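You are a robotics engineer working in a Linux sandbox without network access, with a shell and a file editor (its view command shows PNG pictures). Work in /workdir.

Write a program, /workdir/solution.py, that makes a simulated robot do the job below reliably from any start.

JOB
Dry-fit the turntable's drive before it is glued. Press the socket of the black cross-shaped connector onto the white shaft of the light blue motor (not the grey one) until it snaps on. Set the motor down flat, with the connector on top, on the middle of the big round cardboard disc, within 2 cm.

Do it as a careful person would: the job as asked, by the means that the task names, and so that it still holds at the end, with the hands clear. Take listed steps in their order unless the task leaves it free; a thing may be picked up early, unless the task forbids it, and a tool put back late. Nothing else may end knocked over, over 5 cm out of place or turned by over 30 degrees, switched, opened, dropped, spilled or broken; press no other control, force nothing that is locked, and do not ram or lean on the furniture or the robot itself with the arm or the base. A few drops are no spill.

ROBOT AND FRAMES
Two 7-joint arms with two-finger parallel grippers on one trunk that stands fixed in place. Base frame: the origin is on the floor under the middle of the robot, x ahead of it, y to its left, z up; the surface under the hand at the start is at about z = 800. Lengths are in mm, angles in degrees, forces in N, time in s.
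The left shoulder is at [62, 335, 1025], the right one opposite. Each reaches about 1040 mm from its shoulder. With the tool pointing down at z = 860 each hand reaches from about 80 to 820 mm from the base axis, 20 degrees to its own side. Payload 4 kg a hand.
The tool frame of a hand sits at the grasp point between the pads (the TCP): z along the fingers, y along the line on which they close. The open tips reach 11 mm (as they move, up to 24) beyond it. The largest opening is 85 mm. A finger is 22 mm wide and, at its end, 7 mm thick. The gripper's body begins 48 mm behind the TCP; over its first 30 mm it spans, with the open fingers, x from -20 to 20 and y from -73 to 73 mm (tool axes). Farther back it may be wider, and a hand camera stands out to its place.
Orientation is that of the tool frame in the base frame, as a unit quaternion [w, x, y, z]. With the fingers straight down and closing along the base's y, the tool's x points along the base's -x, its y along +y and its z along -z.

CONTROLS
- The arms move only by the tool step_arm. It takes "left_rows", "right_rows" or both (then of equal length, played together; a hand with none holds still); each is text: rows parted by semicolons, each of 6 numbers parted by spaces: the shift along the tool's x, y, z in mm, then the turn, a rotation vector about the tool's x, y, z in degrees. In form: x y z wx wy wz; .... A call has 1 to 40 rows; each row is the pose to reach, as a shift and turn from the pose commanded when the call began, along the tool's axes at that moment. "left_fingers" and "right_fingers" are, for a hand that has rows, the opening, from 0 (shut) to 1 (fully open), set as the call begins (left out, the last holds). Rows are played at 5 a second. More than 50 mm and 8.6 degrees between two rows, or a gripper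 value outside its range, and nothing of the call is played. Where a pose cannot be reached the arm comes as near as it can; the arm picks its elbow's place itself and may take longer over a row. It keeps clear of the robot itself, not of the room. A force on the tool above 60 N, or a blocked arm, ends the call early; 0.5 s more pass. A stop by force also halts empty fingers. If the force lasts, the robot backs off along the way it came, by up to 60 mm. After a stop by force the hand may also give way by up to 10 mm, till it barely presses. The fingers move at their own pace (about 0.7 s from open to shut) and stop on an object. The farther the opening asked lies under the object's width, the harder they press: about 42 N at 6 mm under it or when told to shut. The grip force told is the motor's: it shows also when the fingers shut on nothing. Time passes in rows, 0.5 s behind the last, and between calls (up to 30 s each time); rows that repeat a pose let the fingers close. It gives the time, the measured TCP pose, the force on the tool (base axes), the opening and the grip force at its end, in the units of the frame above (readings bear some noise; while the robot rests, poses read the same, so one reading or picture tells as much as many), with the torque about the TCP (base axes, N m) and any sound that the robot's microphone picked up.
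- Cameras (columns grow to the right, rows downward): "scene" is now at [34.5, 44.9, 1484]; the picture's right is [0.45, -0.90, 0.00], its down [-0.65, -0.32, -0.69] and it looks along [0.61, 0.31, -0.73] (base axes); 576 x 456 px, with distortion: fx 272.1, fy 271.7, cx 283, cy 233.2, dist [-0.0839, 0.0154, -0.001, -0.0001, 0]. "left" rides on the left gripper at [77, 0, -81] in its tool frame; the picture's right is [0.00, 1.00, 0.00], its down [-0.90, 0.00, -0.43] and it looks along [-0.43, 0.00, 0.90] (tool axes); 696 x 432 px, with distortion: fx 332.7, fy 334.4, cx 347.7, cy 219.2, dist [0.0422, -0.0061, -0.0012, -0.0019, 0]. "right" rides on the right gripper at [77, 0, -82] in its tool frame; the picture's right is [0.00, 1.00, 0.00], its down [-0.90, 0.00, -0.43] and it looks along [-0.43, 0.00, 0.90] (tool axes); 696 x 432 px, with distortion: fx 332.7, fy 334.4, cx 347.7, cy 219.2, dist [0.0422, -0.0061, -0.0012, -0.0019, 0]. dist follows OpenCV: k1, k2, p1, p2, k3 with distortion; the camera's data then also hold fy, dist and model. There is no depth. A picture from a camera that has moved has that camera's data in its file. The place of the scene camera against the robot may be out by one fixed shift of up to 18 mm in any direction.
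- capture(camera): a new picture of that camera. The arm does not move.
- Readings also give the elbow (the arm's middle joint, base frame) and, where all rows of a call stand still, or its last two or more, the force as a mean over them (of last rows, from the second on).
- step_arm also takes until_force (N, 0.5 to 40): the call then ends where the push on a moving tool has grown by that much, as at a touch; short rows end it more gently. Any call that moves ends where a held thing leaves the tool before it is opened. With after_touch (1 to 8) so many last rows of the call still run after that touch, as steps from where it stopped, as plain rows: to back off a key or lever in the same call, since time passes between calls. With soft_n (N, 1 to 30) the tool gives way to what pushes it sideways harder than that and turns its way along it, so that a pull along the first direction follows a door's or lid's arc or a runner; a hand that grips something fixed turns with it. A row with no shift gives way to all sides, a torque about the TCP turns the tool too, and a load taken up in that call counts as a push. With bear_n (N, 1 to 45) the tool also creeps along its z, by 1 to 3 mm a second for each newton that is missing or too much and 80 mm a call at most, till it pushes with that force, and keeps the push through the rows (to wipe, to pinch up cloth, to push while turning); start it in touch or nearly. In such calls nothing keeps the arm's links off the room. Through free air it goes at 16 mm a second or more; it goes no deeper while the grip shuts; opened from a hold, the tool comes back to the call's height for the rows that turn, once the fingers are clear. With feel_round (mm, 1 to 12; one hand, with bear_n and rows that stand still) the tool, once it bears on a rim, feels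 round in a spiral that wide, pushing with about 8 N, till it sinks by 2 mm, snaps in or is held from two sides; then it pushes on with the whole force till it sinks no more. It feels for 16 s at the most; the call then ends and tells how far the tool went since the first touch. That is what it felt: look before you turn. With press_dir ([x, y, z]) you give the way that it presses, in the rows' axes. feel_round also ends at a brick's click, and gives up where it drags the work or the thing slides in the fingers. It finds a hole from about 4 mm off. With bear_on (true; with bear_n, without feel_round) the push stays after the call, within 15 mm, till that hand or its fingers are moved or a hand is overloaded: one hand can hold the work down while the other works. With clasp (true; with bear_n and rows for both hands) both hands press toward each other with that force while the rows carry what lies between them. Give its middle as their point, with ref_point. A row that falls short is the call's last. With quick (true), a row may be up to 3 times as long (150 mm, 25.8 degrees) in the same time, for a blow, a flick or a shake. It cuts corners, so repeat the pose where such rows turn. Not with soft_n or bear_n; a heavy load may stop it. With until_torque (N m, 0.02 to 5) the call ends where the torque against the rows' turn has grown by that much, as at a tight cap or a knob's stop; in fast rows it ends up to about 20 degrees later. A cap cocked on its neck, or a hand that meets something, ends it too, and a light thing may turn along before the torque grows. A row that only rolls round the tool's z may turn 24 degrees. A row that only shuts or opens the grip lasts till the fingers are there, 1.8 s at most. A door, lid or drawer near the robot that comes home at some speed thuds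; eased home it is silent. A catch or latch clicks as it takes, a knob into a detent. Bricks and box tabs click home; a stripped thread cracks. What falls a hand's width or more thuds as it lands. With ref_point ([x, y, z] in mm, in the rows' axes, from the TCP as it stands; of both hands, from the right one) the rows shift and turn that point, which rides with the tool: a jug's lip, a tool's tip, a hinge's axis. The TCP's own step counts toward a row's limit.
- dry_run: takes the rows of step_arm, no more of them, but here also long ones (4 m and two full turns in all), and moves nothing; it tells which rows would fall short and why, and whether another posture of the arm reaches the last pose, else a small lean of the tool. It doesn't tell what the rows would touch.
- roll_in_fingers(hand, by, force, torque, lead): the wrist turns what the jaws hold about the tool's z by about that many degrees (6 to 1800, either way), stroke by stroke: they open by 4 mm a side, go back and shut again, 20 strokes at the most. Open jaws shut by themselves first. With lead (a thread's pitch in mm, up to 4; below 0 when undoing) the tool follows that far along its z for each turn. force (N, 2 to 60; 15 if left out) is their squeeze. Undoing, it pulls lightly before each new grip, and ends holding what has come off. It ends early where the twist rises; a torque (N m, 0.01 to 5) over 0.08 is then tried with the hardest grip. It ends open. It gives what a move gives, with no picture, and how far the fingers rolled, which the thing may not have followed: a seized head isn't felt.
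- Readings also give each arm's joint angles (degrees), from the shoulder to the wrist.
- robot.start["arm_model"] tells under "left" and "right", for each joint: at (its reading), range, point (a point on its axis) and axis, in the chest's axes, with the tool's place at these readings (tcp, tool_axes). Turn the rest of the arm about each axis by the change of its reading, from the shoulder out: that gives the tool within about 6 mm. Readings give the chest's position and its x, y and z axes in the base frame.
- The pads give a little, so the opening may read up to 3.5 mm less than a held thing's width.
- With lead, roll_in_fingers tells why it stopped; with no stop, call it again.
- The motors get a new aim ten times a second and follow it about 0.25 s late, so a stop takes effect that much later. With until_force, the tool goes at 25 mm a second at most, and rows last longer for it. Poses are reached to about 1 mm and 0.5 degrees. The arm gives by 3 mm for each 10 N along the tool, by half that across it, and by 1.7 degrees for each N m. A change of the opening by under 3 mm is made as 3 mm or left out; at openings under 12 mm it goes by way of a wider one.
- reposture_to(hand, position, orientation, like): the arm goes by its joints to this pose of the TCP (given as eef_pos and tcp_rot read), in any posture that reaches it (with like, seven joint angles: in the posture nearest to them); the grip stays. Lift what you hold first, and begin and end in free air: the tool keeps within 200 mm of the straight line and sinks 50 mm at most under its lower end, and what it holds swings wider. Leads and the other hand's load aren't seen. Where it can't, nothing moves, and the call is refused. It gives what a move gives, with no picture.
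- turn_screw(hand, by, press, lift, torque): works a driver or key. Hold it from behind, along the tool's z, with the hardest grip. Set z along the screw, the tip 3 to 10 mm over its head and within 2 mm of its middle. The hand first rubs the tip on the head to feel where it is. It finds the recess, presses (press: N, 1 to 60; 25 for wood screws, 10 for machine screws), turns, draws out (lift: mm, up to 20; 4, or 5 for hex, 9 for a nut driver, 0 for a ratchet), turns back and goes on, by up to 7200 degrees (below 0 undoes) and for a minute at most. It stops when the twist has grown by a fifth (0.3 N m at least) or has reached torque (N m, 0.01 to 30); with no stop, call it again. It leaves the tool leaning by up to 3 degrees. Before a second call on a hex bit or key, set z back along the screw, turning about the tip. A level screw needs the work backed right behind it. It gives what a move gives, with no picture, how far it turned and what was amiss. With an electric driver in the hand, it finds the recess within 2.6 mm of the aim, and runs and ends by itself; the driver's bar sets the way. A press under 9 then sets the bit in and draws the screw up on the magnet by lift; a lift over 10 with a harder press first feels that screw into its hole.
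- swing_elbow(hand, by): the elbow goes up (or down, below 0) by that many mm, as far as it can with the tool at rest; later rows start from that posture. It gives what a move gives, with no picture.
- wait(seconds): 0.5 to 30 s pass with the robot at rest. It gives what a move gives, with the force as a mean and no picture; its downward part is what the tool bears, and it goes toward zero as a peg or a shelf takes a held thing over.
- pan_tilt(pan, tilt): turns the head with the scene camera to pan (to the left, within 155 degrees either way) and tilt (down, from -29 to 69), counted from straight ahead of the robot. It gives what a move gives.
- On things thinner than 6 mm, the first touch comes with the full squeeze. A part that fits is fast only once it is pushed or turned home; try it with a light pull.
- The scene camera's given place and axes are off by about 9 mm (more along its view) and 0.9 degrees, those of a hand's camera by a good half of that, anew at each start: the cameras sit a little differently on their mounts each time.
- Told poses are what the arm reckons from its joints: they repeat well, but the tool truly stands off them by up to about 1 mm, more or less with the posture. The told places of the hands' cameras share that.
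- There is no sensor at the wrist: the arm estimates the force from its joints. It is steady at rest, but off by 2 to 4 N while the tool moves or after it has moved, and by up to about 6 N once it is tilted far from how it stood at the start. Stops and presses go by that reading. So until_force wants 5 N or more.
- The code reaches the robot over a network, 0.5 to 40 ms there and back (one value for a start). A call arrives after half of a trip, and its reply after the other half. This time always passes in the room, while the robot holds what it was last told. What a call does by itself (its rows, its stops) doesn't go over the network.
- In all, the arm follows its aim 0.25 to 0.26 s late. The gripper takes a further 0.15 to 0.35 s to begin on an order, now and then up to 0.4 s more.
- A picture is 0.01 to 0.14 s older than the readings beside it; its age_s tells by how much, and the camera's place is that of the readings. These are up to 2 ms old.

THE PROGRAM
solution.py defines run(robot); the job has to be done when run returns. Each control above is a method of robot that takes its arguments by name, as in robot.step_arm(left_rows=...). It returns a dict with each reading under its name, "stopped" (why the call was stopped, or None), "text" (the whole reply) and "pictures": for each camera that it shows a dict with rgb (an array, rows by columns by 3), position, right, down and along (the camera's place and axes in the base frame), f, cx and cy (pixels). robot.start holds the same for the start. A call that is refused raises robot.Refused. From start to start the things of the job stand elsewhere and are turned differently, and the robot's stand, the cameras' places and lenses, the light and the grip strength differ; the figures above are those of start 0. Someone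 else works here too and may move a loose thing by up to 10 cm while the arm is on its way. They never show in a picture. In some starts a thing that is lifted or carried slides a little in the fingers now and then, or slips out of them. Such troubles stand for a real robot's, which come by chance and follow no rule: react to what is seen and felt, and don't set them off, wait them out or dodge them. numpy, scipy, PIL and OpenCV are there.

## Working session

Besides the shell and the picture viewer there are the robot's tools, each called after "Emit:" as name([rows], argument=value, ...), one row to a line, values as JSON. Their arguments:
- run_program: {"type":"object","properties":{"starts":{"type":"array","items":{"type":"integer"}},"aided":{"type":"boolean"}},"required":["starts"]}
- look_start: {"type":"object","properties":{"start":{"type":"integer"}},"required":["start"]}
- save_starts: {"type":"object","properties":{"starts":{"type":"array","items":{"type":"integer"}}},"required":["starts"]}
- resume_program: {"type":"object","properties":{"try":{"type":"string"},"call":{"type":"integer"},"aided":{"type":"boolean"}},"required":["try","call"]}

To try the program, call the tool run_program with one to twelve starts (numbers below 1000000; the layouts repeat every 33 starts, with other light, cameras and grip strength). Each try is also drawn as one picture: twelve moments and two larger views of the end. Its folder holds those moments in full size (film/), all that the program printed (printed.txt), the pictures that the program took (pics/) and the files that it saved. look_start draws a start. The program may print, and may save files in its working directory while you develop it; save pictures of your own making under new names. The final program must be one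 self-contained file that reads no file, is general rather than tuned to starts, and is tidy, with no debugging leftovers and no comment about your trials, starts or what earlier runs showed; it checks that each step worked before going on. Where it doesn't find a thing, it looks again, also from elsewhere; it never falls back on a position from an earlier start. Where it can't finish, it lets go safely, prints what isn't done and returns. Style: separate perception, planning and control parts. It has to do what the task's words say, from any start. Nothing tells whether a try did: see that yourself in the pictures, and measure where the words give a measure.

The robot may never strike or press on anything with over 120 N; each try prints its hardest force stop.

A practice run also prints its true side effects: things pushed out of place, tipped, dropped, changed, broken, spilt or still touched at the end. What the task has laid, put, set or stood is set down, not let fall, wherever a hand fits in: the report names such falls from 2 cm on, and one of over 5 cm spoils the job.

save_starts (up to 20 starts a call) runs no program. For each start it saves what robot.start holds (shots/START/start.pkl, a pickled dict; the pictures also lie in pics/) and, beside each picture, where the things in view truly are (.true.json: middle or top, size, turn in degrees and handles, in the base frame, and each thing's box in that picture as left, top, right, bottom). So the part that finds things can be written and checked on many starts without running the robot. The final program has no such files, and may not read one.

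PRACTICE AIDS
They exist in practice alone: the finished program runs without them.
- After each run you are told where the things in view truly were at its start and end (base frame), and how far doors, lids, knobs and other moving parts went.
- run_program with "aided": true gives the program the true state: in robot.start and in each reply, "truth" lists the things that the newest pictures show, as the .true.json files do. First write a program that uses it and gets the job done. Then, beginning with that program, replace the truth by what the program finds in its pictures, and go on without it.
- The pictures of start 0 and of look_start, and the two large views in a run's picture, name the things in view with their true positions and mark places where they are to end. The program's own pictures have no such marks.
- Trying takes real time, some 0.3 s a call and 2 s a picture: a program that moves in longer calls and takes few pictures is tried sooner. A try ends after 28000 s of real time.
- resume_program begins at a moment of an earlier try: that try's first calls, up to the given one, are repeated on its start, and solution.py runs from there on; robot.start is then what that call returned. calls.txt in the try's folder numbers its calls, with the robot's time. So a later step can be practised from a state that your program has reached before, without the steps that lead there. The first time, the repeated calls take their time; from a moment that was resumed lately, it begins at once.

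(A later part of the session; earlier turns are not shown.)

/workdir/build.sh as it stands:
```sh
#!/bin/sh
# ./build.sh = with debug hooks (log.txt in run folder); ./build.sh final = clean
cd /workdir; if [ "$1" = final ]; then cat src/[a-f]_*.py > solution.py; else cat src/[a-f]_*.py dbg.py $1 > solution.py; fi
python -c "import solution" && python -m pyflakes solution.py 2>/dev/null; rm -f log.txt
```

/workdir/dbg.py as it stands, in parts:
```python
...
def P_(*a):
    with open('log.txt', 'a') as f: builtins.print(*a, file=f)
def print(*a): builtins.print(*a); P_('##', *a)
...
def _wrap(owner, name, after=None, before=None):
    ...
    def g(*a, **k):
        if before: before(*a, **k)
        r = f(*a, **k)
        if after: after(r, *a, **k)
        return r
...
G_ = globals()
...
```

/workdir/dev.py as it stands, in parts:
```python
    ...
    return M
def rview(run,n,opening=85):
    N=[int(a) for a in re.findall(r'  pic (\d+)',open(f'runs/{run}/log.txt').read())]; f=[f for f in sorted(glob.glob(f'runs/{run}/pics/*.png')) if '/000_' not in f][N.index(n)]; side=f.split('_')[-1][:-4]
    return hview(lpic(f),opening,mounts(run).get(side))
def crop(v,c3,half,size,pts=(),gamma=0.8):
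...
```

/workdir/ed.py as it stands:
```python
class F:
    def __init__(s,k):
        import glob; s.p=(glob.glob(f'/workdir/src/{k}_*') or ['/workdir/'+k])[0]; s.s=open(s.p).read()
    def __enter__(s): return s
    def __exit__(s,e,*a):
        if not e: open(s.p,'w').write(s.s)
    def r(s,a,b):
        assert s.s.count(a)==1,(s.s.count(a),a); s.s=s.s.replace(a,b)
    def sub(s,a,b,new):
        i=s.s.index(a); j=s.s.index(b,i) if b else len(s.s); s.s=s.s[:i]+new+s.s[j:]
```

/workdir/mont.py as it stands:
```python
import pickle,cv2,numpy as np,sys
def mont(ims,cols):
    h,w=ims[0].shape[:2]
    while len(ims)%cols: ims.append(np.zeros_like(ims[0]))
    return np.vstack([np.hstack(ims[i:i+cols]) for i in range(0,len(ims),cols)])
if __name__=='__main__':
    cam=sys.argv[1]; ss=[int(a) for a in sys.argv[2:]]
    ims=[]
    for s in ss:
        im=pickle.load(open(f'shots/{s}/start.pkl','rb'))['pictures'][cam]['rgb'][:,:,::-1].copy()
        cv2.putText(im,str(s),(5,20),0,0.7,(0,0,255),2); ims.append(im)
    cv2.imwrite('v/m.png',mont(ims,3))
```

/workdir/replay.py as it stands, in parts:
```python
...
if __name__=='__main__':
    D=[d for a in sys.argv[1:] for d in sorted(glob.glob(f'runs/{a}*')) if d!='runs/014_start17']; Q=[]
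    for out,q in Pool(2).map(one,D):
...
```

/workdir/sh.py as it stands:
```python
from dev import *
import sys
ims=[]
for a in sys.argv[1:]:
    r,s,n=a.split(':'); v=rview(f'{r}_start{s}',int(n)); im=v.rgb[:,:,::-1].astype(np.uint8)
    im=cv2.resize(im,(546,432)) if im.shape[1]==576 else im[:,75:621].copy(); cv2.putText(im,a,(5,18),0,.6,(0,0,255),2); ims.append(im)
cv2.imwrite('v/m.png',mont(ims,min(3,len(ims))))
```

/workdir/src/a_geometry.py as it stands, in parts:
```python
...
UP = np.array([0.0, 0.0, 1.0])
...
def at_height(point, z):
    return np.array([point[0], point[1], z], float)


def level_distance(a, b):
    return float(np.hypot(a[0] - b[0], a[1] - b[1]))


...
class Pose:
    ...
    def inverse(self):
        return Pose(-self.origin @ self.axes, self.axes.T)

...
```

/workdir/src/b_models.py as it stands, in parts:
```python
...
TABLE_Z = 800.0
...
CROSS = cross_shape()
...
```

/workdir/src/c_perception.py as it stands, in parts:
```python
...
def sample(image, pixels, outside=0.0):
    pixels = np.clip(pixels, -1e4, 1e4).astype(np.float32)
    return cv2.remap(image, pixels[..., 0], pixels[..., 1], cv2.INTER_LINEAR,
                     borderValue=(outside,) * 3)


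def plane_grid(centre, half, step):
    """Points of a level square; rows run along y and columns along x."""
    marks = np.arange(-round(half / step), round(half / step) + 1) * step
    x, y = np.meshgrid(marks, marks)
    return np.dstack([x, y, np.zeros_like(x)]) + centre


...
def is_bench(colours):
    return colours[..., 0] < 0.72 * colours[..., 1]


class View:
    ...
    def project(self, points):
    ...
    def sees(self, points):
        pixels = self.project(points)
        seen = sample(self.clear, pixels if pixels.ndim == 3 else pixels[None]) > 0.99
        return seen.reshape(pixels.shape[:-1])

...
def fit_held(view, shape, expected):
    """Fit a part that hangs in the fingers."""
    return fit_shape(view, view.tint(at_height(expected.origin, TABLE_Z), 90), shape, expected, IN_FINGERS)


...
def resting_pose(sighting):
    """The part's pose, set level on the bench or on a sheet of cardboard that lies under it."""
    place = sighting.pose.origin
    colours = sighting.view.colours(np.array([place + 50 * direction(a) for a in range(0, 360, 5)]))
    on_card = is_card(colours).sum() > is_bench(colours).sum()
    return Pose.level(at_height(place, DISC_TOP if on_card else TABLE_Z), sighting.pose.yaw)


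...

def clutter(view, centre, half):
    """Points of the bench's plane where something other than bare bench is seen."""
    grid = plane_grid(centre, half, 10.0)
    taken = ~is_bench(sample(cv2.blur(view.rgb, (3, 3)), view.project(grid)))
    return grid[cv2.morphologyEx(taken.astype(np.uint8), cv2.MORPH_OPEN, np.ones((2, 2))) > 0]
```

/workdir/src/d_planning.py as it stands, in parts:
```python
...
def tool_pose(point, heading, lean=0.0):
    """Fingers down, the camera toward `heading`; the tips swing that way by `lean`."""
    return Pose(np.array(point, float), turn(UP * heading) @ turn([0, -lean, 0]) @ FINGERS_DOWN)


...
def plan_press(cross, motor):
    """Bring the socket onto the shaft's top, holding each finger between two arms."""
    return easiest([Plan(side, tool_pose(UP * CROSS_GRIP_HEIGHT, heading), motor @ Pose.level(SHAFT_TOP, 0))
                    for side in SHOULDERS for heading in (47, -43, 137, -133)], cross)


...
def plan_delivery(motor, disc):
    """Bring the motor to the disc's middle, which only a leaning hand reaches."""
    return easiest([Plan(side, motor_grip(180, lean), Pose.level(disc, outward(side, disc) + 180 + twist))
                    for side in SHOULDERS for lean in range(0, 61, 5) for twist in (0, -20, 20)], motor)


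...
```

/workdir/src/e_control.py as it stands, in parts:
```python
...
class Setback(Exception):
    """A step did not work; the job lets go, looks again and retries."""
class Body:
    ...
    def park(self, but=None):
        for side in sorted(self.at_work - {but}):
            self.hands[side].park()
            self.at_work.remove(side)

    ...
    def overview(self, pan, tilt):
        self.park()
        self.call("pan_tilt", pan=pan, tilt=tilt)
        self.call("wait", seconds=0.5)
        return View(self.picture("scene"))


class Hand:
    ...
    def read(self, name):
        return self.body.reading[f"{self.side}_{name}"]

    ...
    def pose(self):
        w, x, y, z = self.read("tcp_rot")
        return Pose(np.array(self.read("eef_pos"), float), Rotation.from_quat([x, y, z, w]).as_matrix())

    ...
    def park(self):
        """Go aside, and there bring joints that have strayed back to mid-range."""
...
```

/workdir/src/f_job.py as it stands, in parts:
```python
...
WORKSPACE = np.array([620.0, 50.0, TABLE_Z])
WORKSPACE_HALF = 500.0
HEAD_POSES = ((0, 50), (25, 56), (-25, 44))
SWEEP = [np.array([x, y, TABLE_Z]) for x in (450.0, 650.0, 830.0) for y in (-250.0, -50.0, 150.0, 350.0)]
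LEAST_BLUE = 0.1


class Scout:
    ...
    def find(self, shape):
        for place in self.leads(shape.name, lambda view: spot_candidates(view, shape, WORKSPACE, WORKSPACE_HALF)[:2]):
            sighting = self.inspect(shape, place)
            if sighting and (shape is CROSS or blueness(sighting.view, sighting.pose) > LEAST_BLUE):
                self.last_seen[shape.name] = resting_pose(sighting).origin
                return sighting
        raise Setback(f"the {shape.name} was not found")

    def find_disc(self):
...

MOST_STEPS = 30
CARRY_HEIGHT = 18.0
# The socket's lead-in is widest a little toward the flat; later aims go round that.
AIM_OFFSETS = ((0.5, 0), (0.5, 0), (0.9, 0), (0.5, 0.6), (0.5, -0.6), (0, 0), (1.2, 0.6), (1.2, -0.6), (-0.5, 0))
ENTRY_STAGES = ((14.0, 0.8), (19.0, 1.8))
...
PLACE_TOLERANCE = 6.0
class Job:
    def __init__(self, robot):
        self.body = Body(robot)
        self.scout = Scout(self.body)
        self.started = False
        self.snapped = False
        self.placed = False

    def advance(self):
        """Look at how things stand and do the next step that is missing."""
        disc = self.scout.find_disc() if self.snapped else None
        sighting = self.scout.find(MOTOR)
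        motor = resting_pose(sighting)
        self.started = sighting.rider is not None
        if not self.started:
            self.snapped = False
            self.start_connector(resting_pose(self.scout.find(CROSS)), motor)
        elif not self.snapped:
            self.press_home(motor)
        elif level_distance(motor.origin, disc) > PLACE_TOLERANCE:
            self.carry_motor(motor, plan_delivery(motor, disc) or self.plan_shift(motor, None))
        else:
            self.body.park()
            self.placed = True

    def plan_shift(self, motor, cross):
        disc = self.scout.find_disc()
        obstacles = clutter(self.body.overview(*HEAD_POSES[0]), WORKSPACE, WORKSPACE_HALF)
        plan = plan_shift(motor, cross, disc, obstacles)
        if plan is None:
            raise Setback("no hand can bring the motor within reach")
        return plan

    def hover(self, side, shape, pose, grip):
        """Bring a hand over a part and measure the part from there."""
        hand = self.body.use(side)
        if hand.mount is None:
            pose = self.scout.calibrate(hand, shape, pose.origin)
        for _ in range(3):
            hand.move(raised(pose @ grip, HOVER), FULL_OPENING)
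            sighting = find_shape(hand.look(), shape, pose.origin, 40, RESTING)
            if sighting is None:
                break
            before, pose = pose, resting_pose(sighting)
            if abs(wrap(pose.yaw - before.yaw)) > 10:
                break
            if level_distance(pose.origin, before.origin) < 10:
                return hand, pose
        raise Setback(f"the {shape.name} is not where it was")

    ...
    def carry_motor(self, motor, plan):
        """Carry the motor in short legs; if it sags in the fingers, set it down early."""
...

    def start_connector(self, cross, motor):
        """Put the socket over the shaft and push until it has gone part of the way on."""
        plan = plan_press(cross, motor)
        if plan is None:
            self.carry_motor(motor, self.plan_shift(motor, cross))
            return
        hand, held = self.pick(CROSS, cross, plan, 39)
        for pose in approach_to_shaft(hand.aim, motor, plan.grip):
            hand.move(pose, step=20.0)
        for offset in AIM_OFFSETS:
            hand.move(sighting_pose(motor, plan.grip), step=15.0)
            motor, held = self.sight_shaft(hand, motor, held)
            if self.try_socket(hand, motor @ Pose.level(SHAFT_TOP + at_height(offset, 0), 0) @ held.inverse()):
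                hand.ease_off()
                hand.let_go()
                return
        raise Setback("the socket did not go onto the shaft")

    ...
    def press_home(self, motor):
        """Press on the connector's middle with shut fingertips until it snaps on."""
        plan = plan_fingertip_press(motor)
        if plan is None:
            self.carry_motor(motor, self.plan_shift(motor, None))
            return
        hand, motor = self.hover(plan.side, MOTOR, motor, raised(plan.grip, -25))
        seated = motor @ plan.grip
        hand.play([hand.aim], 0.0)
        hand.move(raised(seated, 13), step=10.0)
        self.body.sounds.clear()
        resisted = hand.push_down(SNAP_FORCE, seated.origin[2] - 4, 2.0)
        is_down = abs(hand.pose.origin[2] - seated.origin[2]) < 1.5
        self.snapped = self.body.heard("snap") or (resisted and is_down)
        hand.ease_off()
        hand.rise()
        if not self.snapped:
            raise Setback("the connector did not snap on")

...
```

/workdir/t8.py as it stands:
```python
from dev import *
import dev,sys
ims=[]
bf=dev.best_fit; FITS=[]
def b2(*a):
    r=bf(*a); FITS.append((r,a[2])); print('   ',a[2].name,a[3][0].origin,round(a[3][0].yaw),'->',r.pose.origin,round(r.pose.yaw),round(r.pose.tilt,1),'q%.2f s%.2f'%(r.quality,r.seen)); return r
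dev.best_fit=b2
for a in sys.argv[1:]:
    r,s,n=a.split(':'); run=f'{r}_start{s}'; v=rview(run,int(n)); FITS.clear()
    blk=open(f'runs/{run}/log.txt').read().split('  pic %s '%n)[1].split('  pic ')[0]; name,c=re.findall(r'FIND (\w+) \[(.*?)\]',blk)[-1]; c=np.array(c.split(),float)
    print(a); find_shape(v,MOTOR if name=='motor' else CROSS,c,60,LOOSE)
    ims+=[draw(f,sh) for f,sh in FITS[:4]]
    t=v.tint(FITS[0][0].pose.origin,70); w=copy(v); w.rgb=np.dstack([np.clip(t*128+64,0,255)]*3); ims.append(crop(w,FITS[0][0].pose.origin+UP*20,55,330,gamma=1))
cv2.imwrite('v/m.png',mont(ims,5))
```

View /workdir/v/m.png

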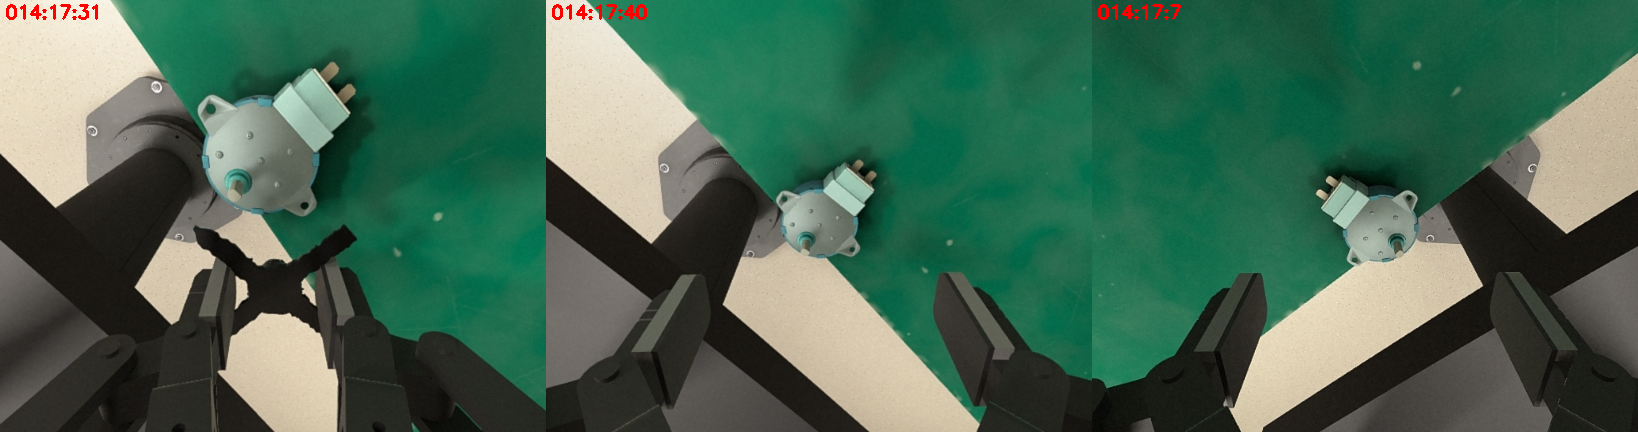

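```bash
cd /workdir && cat > e1.py <<'EOF'
from ed import F
with F('c') as f:
    f.r('''def clutter(view, centre, half):''','''def edge_distance(view, place):
    """How far a place lies inside the part of the bench that is in sight."""
    grid = plane_grid(at_height(place, TABLE_Z), 250, 5.0)
    bench = view.sees(grid) & is_bench(sample(cv2.blur(view.rgb, (5, 5)), view.project(grid)))
    bench = cv2.morphologyEx(bench.astype(np.uint8), cv2.MORPH_OPEN, np.ones((3, 3))) > 0
    if not bench.any():
        return np.inf
    hull = cv2.convexHull(grid[bench][:, :2].astype(np.float32))
    return cv2.pointPolygonTest(hull, (float(place[0]), float(place[1])), True)


def clutter(view, centre, half):''')
with F('f') as f:
    f.r("LEAST_BLUE = 0.1\n","LEAST_BLUE = 0.055\n")
    f.r("MOST_STEPS = 30\n","MOST_STEPS = 30\nMOST_TRIES_IN_PLACE = 3\nEDGE_ROOM = 50.0\n")
    f.r('''        self.started = False
        self.snapped = False
        self.placed''','''        self.tries_in_place = 0
        self.started = False
        self.snapped = False
        self.placed''')
    f.sub('''            self.start_connector(resting_pose''','''    def hover(''','''            cross = resting_pose(self.scout.find(CROSS))
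            plan = plan_press(cross, motor)
            badly_placed = (plan is None or self.tries_in_place >= MOST_TRIES_IN_PLACE
                            or edge_distance(sighting.view, motor.origin) < EDGE_ROOM)
            if not (badly_placed and self.shift_motor(motor, cross, needed=plan is None)):
                self.start_connector(cross, motor, plan)
        elif not self.snapped:
            self.press_home(motor)
        elif level_distance(motor.origin, disc) > PLACE_TOLERANCE:
            self.deliver(motor, disc)
        else:
            self.body.park()
            self.placed = True

    def shift_motor(self, motor, cross=None, needed=True):
        """Move the motor to a handier spot; tell whether there was one."""
        disc = self.scout.find_disc()
        obstacles = clutter(self.body.overview(*HEAD_POSES[0]), WORKSPACE, WORKSPACE_HALF)
        plan = plan_shift(motor, cross, disc, obstacles)
        if plan:
            self.carry_motor(motor, plan)
            self.tries_in_place = 0
        elif needed:
            raise Setback("no hand can bring the motor within reach")
        return plan is not None

    def deliver(self, motor, disc):
        plan = plan_delivery(motor, disc)
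        if plan:
            self.carry_motor(motor, plan)
        else:
            self.shift_motor(motor)

''')
    f.r('''    def start_connector(self, cross, motor):''','''    def start_connector(self, cross, motor, plan):''')
    f.r('''        plan = plan_press(cross, motor)
        if plan is None:
            self.carry_motor(motor, self.plan_shift(motor, cross))
            return
''','''        self.tries_in_place += 1
''')
    f.r('''            self.carry_motor(motor, self.plan_shift(motor, None))
''','''            self.shift_motor(motor)
''')
with F('dbg.py') as f:
    f.s+="_wrap(G_, 'edge_distance', lambda r, *a: P_('  EDGE %.0f' % r))\n"
EOF
python e1.py && ./build.sh && cat > t9.py <<'EOF'
from dev import *
for n,c in ((40,(370.4,58.2)),(7,(367.6,52.6)),(13,(544,-150))): print(edge_distance(rview('014_start17',n),c))
v=rview('014_start17',31,33.5); g=tool_pose(UP*26,47); s=fit_held(v,CROSS,v.tool@g.inverse()); print(s.quality,s.seen,s.pose.tilt)
EOF
python t9.py; cat > lg.py <<'EOF'
"""Short digest of a run's logs."""
import sys,glob,re
for d in sorted(glob.glob('runs/%s*'%sys.argv[1]),key=lambda d:int(d.split('start')[1])):
    L=open(d+'/log.txt').read(); out=[]
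    for l in L.splitlines():
        if l.startswith('  PICK '): w=l.split(); out.append('|%s:%s,%s,%s'%(w[1][0],w[2][0],w[3],w[4]))
        elif l.startswith('  PUSH'):
            m=re.search(r': (\S+) N, (\S+) over floor (.*)',l); big='PUSH 52' in l
            out.append(('HOME' if big else '')+'%.0fN/%.1f%s'%(float(m[1]),(4 if big else 12)-float(m[2]),'!' if 'snap' in m[3] else ''))
        elif l.startswith('  SIGHT'): out.append('S')
        elif l.startswith('##'): out.append('<'+l[3:].replace('Looking again, because ','')[:38]+'>')
    print(d[5:],'t'+re.findall(r' t([\d.]+) \[',L)[-1],' '.join(out)[:900])
EOF
```

```text
19.280250227294445
13.65908064955376
135.72321864444535
0.8529411764705882 0.39766081871345027 0.8877561005441155
```

Emit:
run_program(starts=[17,1,5,6,8,9,11,12])

```text
start 17: the program ran to its end; ended at 224 s after 162 calls; force stops 0; side effects: none; picture: runs/015_start17/film.png
truly, at the start (base frame, mm): blue turntable motor middle [377.0, 58.0, 812.0], turned 11.0 degrees; cardboard disc middle top [800.0, -50.0, 804.0], turned -90.0 degrees; black cross connector middle [546.0, -148.0, 807.0], turned -90.0 degrees; big cardboard offcut middle [695.0, 269.0, 802.0], turned -88.0 degrees; super glue tube middle [699.0, -348.0, 805.0], turned 118.0 degrees; super glue tube cap middle [726.0, -334.0, 806.0], turned 118.0 degrees; pencil middle [725.0, -475.0, 804.0], turned -76.0 degrees; right turn button middle [812.0, 409.0, 835.0], turned to -0.0 degrees (shut 0.0, open 90.0); middle black plastic scrap middle [835.0, -338.0, 801.0], turned -115.0 degrees; cardboard disc middle [799.0, -49.0, 804.0], turned -90.0 degrees
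truly, at the end (base frame, mm): blue turntable motor middle [793.0, -45.0, 816.0], turned 151.0 degrees; cardboard disc middle top [801.0, -51.0, 804.0], turned -90.0 degrees; small cardboard offcut middle [692.0, -609.0, 802.0], turned 1.0 degrees; big cardboard offcut middle [695.0, 269.0, 802.0], turned -88.0 degrees; motor lead connector middle [715.0, 566.0, 805.0], turned -32.0 degrees; pencil middle [725.0, -475.0, 804.0], turned -76.0 degrees; super glue tube middle [699.0, -348.0, 805.0], turned 118.0 degrees; motor lead middle [678.0, 722.0, 811.0]
truly, parts that move: right turn button turns from 0 (shut) to 90 (open) degrees: -0 at the start, -0 to -0 on the way, -0 at the end; blue motor shaft turns from 0 (shut) to 360 (open) degrees: 0 at the start, 0 to 0 on the way, 0 at the end; dial turns from 0 (shut) to 355 (open) degrees: 0 at the start, 0 to 0 on the way, 0 at the end; grey motor shaft turns from 0 (shut) to 360 (open) degrees: 0 at the start, 0 to 0 on the way, 0 at the end
Looking again, because the motor is not where it was.
Done: the connector is snapped on and the motor stands on the disc's middle.

start 1: the program ran to its end; ended at 185 s after 149 calls; force stops 0; side effects: none; picture: runs/015_start1/film.png
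truly, at the start (base frame, mm): blue motor shaft middle [441.0, 258.0, 830.0], turned to 0.0 degrees (shut 0.0, open 360.0); blue turntable motor middle [421.0, 250.0, 812.0], turned -160.0 degrees; cardboard disc middle top [800.0, 50.0, 804.0], turned -90.0 degrees; black cross connector middle [546.0, -48.0, 807.0], turned -90.0 degrees; super glue tube middle [699.0, -248.0, 805.0], turned 118.0 degrees; super glue tube cap middle [726.0, -234.0, 806.0], turned 118.0 degrees; big cardboard offcut middle [695.0, 369.0, 802.0], turned -88.0 degrees; pencil middle [725.0, -375.0, 804.0], turned -76.0 degrees; middle black plastic scrap middle [835.0, -238.0, 801.0], turned -115.0 degrees; cardboard disc middle [799.0, 50.0, 804.0], turned -90.0 degrees; long black plastic scrap middle [905.0, -242.0, 801.0], turned -28.0 degrees
truly, at the end (base frame, mm): blue turntable motor middle [794.0, 54.0, 816.0], turned 139.0 degrees; cardboard disc middle top [801.0, 49.0, 804.0], turned -90.0 degrees; small cardboard offcut middle [691.0, -509.0, 802.0], turned 1.0 degrees; big cardboard offcut middle [695.0, 369.0, 802.0], turned -88.0 degrees; pencil middle [725.0, -375.0, 804.0], turned -76.0 degrees; motor lead connector middle [715.0, 666.0, 805.0], turned -32.0 degrees; glue stick in the gun middle [801.0, -613.0, 913.0], slid to 0.0 (shut 0.0, open 72.0); glue gun cord middle [699.0, -720.0, 810.0]
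truly, parts that move: blue motor shaft turns from 0 (shut) to 360 (open) degrees: 0 at the start, 0 to 0 on the way, -0 at the end; glue stick in the gun slides from 0 (shut) to 72 (open) mm: 0 at the start, 0 to 0 on the way, 0 at the end; dial turns from 0 (shut) to 355 (open) degrees: 0 at the start, 0 to 0 on the way, 0 at the end; grey motor shaft turns from 0 (shut) to 360 (open) degrees: 0 at the start, 0 to 0 on the way, 0 at the end
Looking again, because the left hand lost what it held.
Looking again, because the left hand lost what it held.
Done: the connector is snapped on and the motor stands on the disc's middle.

start 5: the program ran to its end; ended at 160 s after 117 calls; force stops 0; side effects: none; picture: runs/015_start5/film.png
truly, at the start (base frame, mm): blue motor shaft middle [475.0, 13.0, 830.0], turned to 0.0 degrees (shut 0.0, open 360.0); blue turntable motor middle [492.0, 28.0, 812.0], turned 42.0 degrees; cardboard disc middle top [800.0, 0.0, 804.0], turned -90.0 degrees; big cardboard offcut middle [695.0, 319.0, 802.0], turned -88.0 degrees; black cross connector middle [546.0, -98.0, 807.0], turned -90.0 degrees; super glue tube middle [699.0, -298.0, 805.0], turned 118.0 degrees; super glue tube cap middle [726.0, -284.0, 806.0], turned 118.0 degrees
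truly, at the end (base frame, mm): blue turntable motor middle [792.0, 4.0, 816.0], turned 156.0 degrees; cardboard disc middle top [800.0, 0.0, 804.0], turned -90.0 degrees; small cardboard offcut middle [692.0, -559.0, 802.0], turned 1.0 degrees; big cardboard offcut middle [695.0, 319.0, 802.0], turned -88.0 degrees; pencil middle [725.0, -425.0, 804.0], turned -76.0 degrees; motor lead connector middle [715.0, 616.0, 805.0], turned -32.0 degrees; super glue tube middle [699.0, -298.0, 805.0], turned 118.0 degrees
truly, parts that move: blue motor shaft turns from 0 (shut) to 360 (open) degrees: 0 at the start, 0 to 0 on the way, 0 at the end; dial turns from 0 (shut) to 355 (open) degrees: 0 at the start, 0 to 0 on the way, 0 at the end; right turn button turns from 0 (shut) to 90 (open) degrees: -0 at the start, -0 to -0 on the way, -0 at the end; grey motor shaft turns from 0 (shut) to 360 (open) degrees: 0 at the start, 0 to 0 on the way, 0 at the end
Done: the connector is snapped on and the motor stands on the disc's middle.

start 6: the program ran to its end; ended at 143 s after 99 calls; force stops 0; side effects: none; picture: runs/015_start6/film.png
truly, at the start (base frame, mm): blue motor shaft middle [519.0, 183.0, 830.0], turned to 0.0 degrees (shut 0.0, open 360.0); blue turntable motor middle [504.0, 167.0, 812.0], turned -134.0 degrees; cardboard disc middle top [800.0, 0.0, 804.0], turned -90.0 degrees; black cross connector middle [546.0, -98.0, 807.0], turned -90.0 degrees; big cardboard offcut middle [695.0, 319.0, 802.0], turned -88.0 degrees; super glue tube middle [699.0, -298.0, 805.0], turned 118.0 degrees; cardboard disc middle [799.0, 0.0, 804.0], turned -90.0 degrees
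truly, at the end (base frame, mm): blue turntable motor middle [792.0, -3.0, 816.0], turned -155.0 degrees; cardboard disc middle top [801.0, 0.0, 804.0], turned -90.0 degrees; small cardboard offcut middle [691.0, -559.0, 802.0], turned 1.0 degrees; big cardboard offcut middle [695.0, 319.0, 802.0], turned -88.0 degrees; pencil middle [725.0, -425.0, 804.0], turned -76.0 degrees; motor lead connector middle [715.0, 616.0, 805.0], turned -32.0 degrees; super glue tube middle [699.0, -298.0, 805.0], turned 118.0 degrees
truly, parts that move: blue motor shaft turns from 0 (shut) to 360 (open) degrees: 0 at the start, 0 to 0 on the way, 0 at the end; dial turns from 0 (shut) to 355 (open) degrees: 0 at the start, 0 to 0 on the way, 0 at the end; grey motor shaft turns from 0 (shut) to 360 (open) degrees: 0 at the start, 0 to 0 on the way, 0 at the end
Done: the connector is snapped on and the motor stands on the disc's middle.

start 8: the program ran to its end; ended at 224 s after 173 calls; force stops 0; side effects: none; picture: runs/015_start8/film.png
truly, at the start (base frame, mm): blue motor shaft middle [458.0, 299.0, 830.0], turned to 0.0 degrees (shut 0.0, open 360.0); blue turntable motor middle [444.0, 282.0, 812.0], turned -129.0 degrees; cardboard disc middle top [800.0, 0.0, 804.0], turned -90.0 degrees; big cardboard offcut middle [695.0, 319.0, 802.0], turned -88.0 degrees; black cross connector middle [546.0, -98.0, 807.0], turned -90.0 degrees; right turn button middle [812.0, 459.0, 835.0], turned to -0.0 degrees (shut 0.0, open 90.0); motor lead connector middle [715.0, 616.0, 805.0], turned -32.0 degrees; plywood display base middle [830.0, 500.0, 816.0], turned 180.0 degrees
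truly, at the end (base frame, mm): blue turntable motor middle [792.0, -2.0, 816.0], turned -156.0 degrees; cardboard disc middle top [801.0, 0.0, 804.0], turned -90.0 degrees; small cardboard offcut middle [691.0, -559.0, 802.0], turned 1.0 degrees; big cardboard offcut middle [695.0, 319.0, 802.0], turned -88.0 degrees; pencil middle [725.0, -425.0, 804.0], turned -76.0 degrees; motor lead connector middle [715.0, 616.0, 805.0], turned -32.0 degrees; super glue tube middle [699.0, -298.0, 805.0], turned 118.0 degrees
truly, parts that move: blue motor shaft turns from 0 (shut) to 360 (open) degrees: 0 at the start, 0 to 0 on the way, 0 at the end; right turn button turns from 0 (shut) to 90 (open) degrees: -0 at the start, -0 to -0 on the way, -0 at the end; left turn button turns from 0 (shut) to 90 (open) degrees: 0 at the start, 0 to 0 on the way, 0 at the end; dial turns from 0 (shut) to 355 (open) degrees: 0 at the start, 0 to 0 on the way, 0 at the end; grey motor shaft turns from 0 (shut) to 360 (open) degrees: 0 at the start, 0 to 0 on the way, 0 at the end
Looking again, because the right hand lost what it held.
Done: the connector is snapped on and the motor stands on the disc's middle.

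start 9: the program ran to its end; ended at 147 s after 98 calls; force stops 0; side effects: none; picture: runs/015_start9/film.png
truly, at the start (base frame, mm): blue motor shaft middle [401.0, -56.0, 830.0], turned to 0.0 degrees (shut 0.0, open 360.0); blue turntable motor middle [410.0, -36.0, 812.0], turned 65.0 degrees; cardboard disc middle top [800.0, 0.0, 804.0], turned -90.0 degrees; black cross connector middle [546.0, -98.0, 807.0], turned -90.0 degrees; super glue tube middle [699.0, -298.0, 805.0], turned 118.0 degrees; big cardboard offcut middle [695.0, 319.0, 802.0], turned -88.0 degrees; super glue tube cap middle [726.0, -284.0, 806.0], turned 118.0 degrees; cardboard disc middle [799.0, 0.0, 804.0], turned -90.0 degrees; pencil middle [725.0, -425.0, 804.0], turned -76.0 degrees; middle black plastic scrap middle [835.0, -288.0, 801.0], turned -115.0 degrees
truly, at the end (base frame, mm): blue turntable motor middle [794.0, 4.0, 816.0], turned 136.0 degrees; cardboard disc middle top [801.0, 0.0, 804.0], turned -90.0 degrees; small cardboard offcut middle [691.0, -559.0, 802.0], turned 1.0 degrees; big cardboard offcut middle [695.0, 319.0, 802.0], turned -88.0 degrees; pencil middle [725.0, -425.0, 804.0], turned -76.0 degrees; motor lead connector middle [715.0, 616.0, 805.0], turned -32.0 degrees; super glue tube middle [699.0, -298.0, 805.0], turned 118.0 degrees
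truly, parts that move: blue motor shaft turns from 0 (shut) to 360 (open) degrees: 0 at the start, 0 to 0 on the way, -0 at the end; dial turns from 0 (shut) to 355 (open) degrees: 0 at the start, 0 to 0 on the way, 0 at the end; grey motor shaft turns from 0 (shut) to 360 (open) degrees: 0 at the start, 0 to 0 on the way, 0 at the end
Done: the connector is snapped on and the motor stands on the disc's middle.

start 11: the program ran to its end; ended at 167 s after 109 calls; force stops 0; side effects: none; picture: runs/015_start11/film.png
truly, at the start (base frame, mm): blue motor shaft middle [372.0, 133.0, 830.0], turned to 0.0 degrees (shut 0.0, open 360.0); blue turntable motor middle [381.0, 113.0, 812.0], turned -66.0 degrees; cardboard disc middle top [750.0, -50.0, 804.0], turned -90.0 degrees; black cross connector middle [496.0, -148.0, 807.0], turned -90.0 degrees; big cardboard offcut middle [645.0, 269.0, 802.0], turned -88.0 degrees; super glue tube middle [649.0, -348.0, 805.0], turned 118.0 degrees; super glue tube cap middle [676.0, -334.0, 806.0], turned 118.0 degrees; plywood display base middle [780.0, 450.0, 816.0], turned 180.0 degrees
truly, at the end (base frame, mm): blue turntable motor middle [740.0, -51.0, 816.0], turned -157.0 degrees; cardboard disc middle top [750.0, -50.0, 804.0], turned -90.0 degrees; small cardboard offcut middle [641.0, -609.0, 802.0], turned 1.0 degrees; motor lead connector middle [665.0, 566.0, 805.0], turned -32.0 degrees; pencil middle [675.0, -475.0, 804.0], turned -76.0 degrees; big cardboard offcut middle [645.0, 269.0, 802.0], turned -88.0 degrees; super glue tube middle [649.0, -348.0, 805.0], turned 118.0 degrees; motor lead middle [628.0, 722.0, 811.0]; glue stick in the gun middle [751.0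, -713.0, 913.0], slid to 0.0 (shut 0.0, open 72.0)
truly, parts that move: blue motor shaft turns from 0 (shut) to 360 (open) degrees: 0 at the start, 0 to 0 on the way, -0 at the end; glue stick in the gun slides from 0 (shut) to 72 (open) mm: 0 at the start, 0 to 0 on the way, 0 at the end; dial turns from 0 (shut) to 355 (open) degrees: 0 at the start, 0 to 0 on the way, 0 at the end; grey motor shaft turns from 0 (shut) to 360 (open) degrees: 0 at the start, 0 to 0 on the way, 0 at the end
Looking again, because the motor is not where it was.
Done: the connector is snapped on and the motor stands on the disc's middle.

start 12: the program ran to its end; ended at 154 s after 118 calls; force stops 0; side effects: none; picture: runs/015_start12/film.png
truly, at the start (base frame, mm): blue motor shaft middle [585.0, 301.0, 830.0], turned to 0.0 degrees (shut 0.0, open 360.0); blue turntable motor middle [581.0, 279.0, 812.0], turned -102.0 degrees; cardboard disc middle top [850.0, 0.0, 804.0], turned -90.0 degrees; black cross connector middle [596.0, -98.0, 807.0], turned -90.0 degrees; big cardboard offcut middle [745.0, 319.0, 802.0], turned -88.0 degrees; super glue tube middle [749.0, -298.0, 805.0], turned 118.0 degrees; super glue tube cap middle [776.0, -284.0, 806.0], turned 118.0 degrees; cardboard disc middle [849.0, 0.0, 804.0], turned -90.0 degrees; pencil middle [775.0, -425.0, 804.0], turned -76.0 degrees; middle black plastic scrap middle [885.0, -288.0, 801.0], turned -115.0 degrees
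truly, at the end (base frame, mm): blue turntable motor middle [841.0, -1.0, 816.0], turned -157.0 degrees; cardboard disc middle top [851.0, 0.0, 804.0], turned -90.0 degrees; small cardboard offcut middle [741.0, -559.0, 802.0], turned 1.0 degrees; big cardboard offcut middle [745.0, 319.0, 802.0], turned -88.0 degrees
truly, parts that move: blue motor shaft turns from 0 (shut) to 360 (open) degrees: 0 at the start, 0 to 0 on the way, -0 at the end; dial turns from 0 (shut) to 355 (open) degrees: 0 at the start, 0 to 0 on the way, 0 at the end; grey motor shaft turns from 0 (shut) to 360 (open) degrees: 0 at the start, 0 to 0 on the way, 0 at the end
Done: the connector is snapped on and the motor stands on the disc's middle.
```

```bash
cd /workdir; cp -r src src_015; python lg.py 015
```

```text
015_start1 t185.2 |c:l,h137,l0 S 18N/-1.1 S 16N/2.9 21N/3.1 HOME27N/1.3! |m:l,h-180,l15 <the left hand lost what it held.> |m:l,h-180,l20 <the left hand lost what it held.> |m:l,h-180,l20 <Done: the connector is snapped on and >
015_start5 t159.7 |c:r,h47,l0 S 15N/4.0 22N/4.7 HOME30N/0.5! |m:l,h-180,l15 <Done: the connector is snapped on and >
015_start6 t143.0 |c:l,h47,l0 S 18N/5.2 15N/9.3! |m:r,h-180,l25 <Done: the connector is snapped on and >
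015_start8 t223.9 |c:l,h47,l0 S 18N/0.5 S 18N/0.7 S 18N/1.0 20N/1.0 S 17N/5.8 21N/6.2 HOME17N/-0.3! |m:r,h-180,l20 <the right hand lost what it held.> |m:r,h-180,l25 <Done: the connector is snapped on and >
015_start9 t146.7 |c:r,h47,l0 S 17N/5.6 15N/9.2! |m:l,h-180,l25 <Done: the connector is snapped on and >
015_start11 t166.7 |c:l,h47,l0 S 14N/3.5 17N/8.2! |m:r,h-180,l10 <the motor is not where it was.> |m:r,h-180,l10 <Done: the connector is snapped on and >
015_start12 t154.5 |c:l,h47,l0 S 14N/4.3 19N/5.2 HOME20N/0.2! |m:r,h-180,l30 <Done: the connector is snapped on and >
015_start17 t224.5 |m:r,h0,l0 <the motor is not where it was.> |c:r,h47,l0 S 17N/4.3 22N/5.7 HOME22N/0.0! |m:r,h0,l0 |m:l,h-180,l25 <Done: the connector is snapped on and >
```

View /workdir/runs/015_start17/film.png

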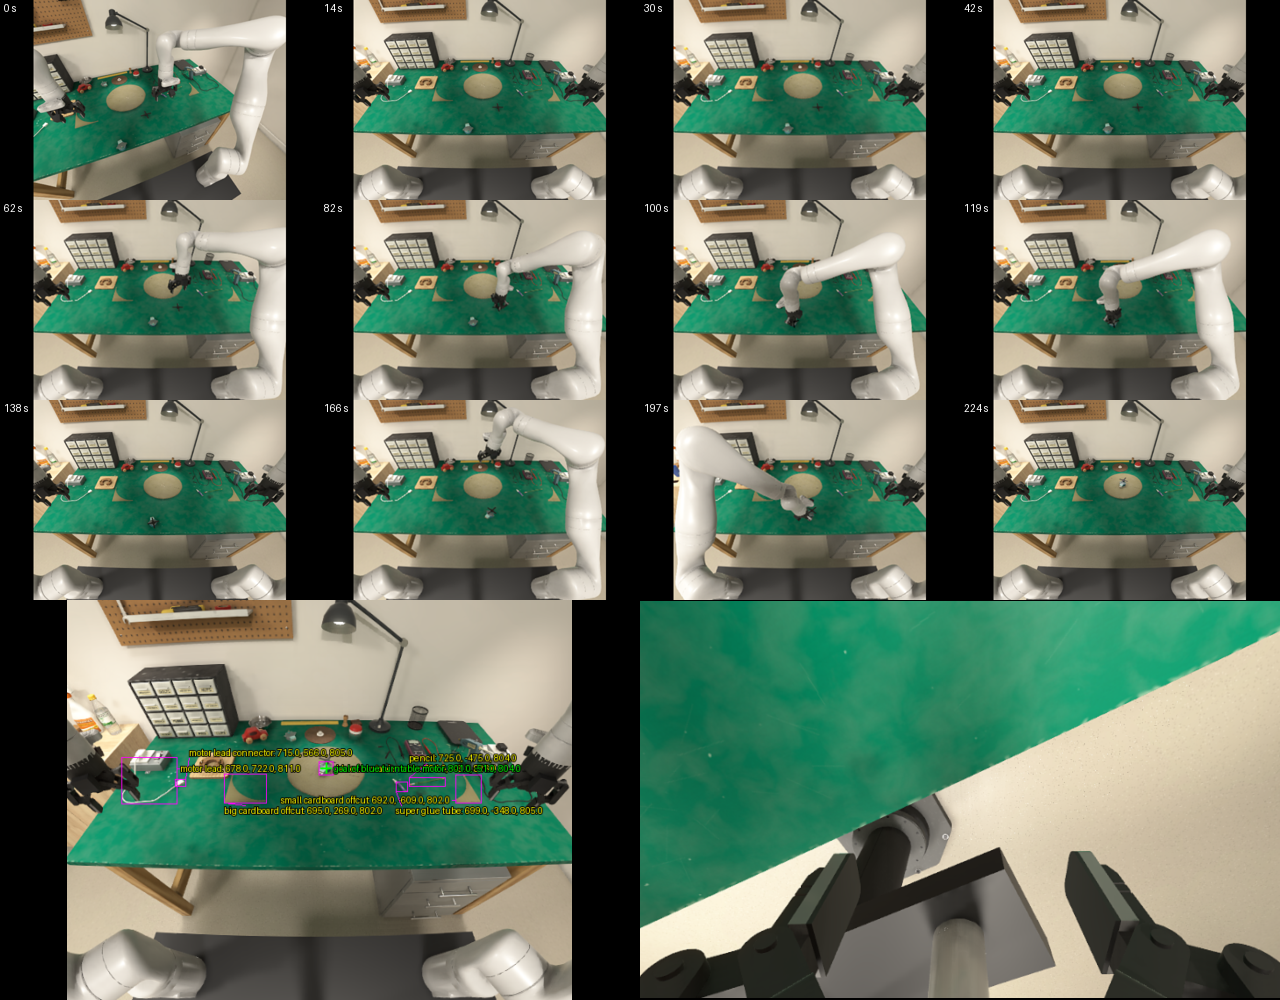

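```bash
cd /workdir && for s in 17 11; do grep -v "^    [0-9]\|^     fit" runs/015_start$s/log.txt | grep -B14 -A8 "not where" | cut -c1-190; echo; done
```

```text
  CAND connector [array([ 552., -148.,  800.]), array([750., 362., 800.]), array([ 908., -340.,  800.])]
  pic 13 right
  FIND connector [ 552. -148.  800.] -> ('[ 544.2 -150.4  792.1] yaw -89.5 tilt 0.6', 'q1.00 s1.00', None, '')
  EDGE 14
  pic 17 scene
  DISC [array([808.7, -45.2, 804. ])]
  pic 19 right
  DISC [array([800.4, -47.8, 804. ])]
  pic 23 scene
  PICK motor right h0 l0 goal [540.   24.6 800. ] yaw 147.0 tilt 0.0
  pic 25 right
  FIND motor [367.4  52.9 800. ] -> ('[370.1  57.5 796.1] yaw 12.0 tilt 2.2', 'q0.81 s1.00', None, 'blue 0.35')
  pic 27 right
  FIND motor [367.4  52.9 800. ] -> None
## Looking again, because the motor is not where it was.
ADVANCE
  pic 31 right
  FIND motor [367.4  52.9 800. ] -> ('[418.3  27.1 792.9] yaw 13.4 tilt 0.9', 'q0.92 s1.00', None, 'blue 0.38')
  pic 33 right
  FIND motor [418.3  27.1 800. ] -> ('[418.1  25.8 792.1] yaw 13.5 tilt 0.8', 'q0.91 s1.00', None, 'blue 0.35')
  pic 35 right
  FIND connector [ 544.2 -150.4  800. ] -> ('[ 544.1 -150.   791.9] yaw -89.4 tilt 0.6', 'q0.99 s1.00', None, '')
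  EDGE 60

  FIND motor [383.2 118.8 800. ] -> ('[377.6 120.4 800. ] yaw -65.8 tilt 0.0', 'q0.83 s1.00', None, 'blue 0.46')
  SIGHT [377.6 120.4 800. ] yaw -65.8 tilt 0.0 moved [-5.6  1.7  0. ] held [ 0.4  0.5 25.6] change [ 0.4 -0.2  0.3] yaw 0.5 tilt 0.4
  PUSH 14: 14.5 N, 8.5 over floor []
  PUSH 19: 17.1 N, 3.8 over floor ['snap']
ADVANCE
  pic 53 scene
  DISC [array([745.5, -51.3, 804. ])]
  pic 55 left
  DISC [array([746.5, -49. , 804. ])]
  pic 57 left
  FIND motor [383.2 118.8 800. ] -> ('[377.6 119.8 801.9] yaw -65.8 tilt 1.4', 'q1.00 s0.60', '[-14.1   0.1  25.7] yaw -0.2 tilt 0.5', 'blue 0.28')
  PICK motor right h-180 l10 goal [746.5 -49.  804. ] yaw -157.3 tilt 0.0
  pic 60 right
  FIND motor [377.6 119.8 800. ] -> None
## Looking again, because the motor is not where it was.
ADVANCE
  pic 65 left
  DISC [array([746.3, -49.4, 804. ])]
  pic 67 left
  FIND motor [377.6 119.8 800. ] -> ('[377.7 119.9 802. ] yaw -65.7 tilt 1.4', 'q1.00 s0.60', '[-14.1   0.1  25.7] yaw -0.2 tilt 0.5', 'blue 0.29')
  PICK motor right h-180 l10 goal [746.3 -49.4 804. ] yaw -157.3 tilt 0.0
  pic 70 right
  FIND motor [377.7 119.9 800. ] -> ('[379.  125.  805.2] yaw -66.0 tilt 1.2', 'q0.91 s0.46', '[-12.7  -1.4  22.5] yaw -0.7 tilt 1.3', 'blue 0.24')
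```

```bash
cd /workdir && grep -A8 "pic 60 " runs/015_start11/log.txt | cut -c1-160; sed -i 's/^def rview(run,n,opening=85):/def rview(run,n,opening=85,raw=False):/; s/return hview(lpic(f),opening,mounts(run).get(side))/known="MOUNT" in "".join(b for b in open(f"runs\/{run}\/log.txt").read().split("  pic %d "%n)[0].split("  pic ")[1:] if b.split()[1]==side); return hview(lpic(f),opening,mounts(run).get(side) if known else None)/' dev.py; python t8.py 015:11:60; cp v/m.png v/m1.png; python sh.py 015:11:60 015:11:70; python -c "
import cv2,numpy as np
a=cv2.imread('v/m1.png');b=cv2.imread('v/m.png');w=max(a.shape[1],b.shape[1]);cv2.imwrite('v/m.png',np.vstack([np.pad(x,((0,0),(0,w-x.shape[1]),(0,0))) for x in (a,b)]))"
```

```text
  pic 60 right
     fit motor [383.8  99.1 775. ] yaw 170.2 tilt 1.5 q0.28 s1.00
     fit connector [397.9  98.4 802.7] yaw 170.6 tilt 2.1 q0.20 s1.00
     fit connector [370.3 106.2 807.5] yaw -10.3 tilt 3.3 q0.20 s1.00
     fit connector [390.3  88.7 803.5] yaw -157.1 tilt 1.3 q0.13 s1.00
  FIND motor [377.6 119.8 800. ] -> None
## Looking again, because the motor is not where it was.
    61 R t99.3 [396.9 148.1 952.3] h55 l0.0 F [-0.8, -0.6, -0.5] op 51.2 j7 -15.4   
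    62 R t100.2 [396.9 148.1 952.3] h55 l0.0 F [-0.9, -0.6, -0.5] op 51.2 j7 -15.4   
015:11:60
    motor [389.6 105.8 800. ] 160 -> [394.75 107.85 798.41] 166 1.3 q0.29 s1.00
    connector [408.98 104.47 827.1 ] 166 -> [403.01 105.24 827.66] 173 1.6 q0.18 s1.00
    connector [381.84 111.3  827.71] -14 -> [382.65 113.31 825.09] -15 1.1 q0.16 s1.00
    connector [396.75 109.85 824.41] 72 -> [393.32 106.36 821.09] -113 0.5 q0.25 s1.00
```

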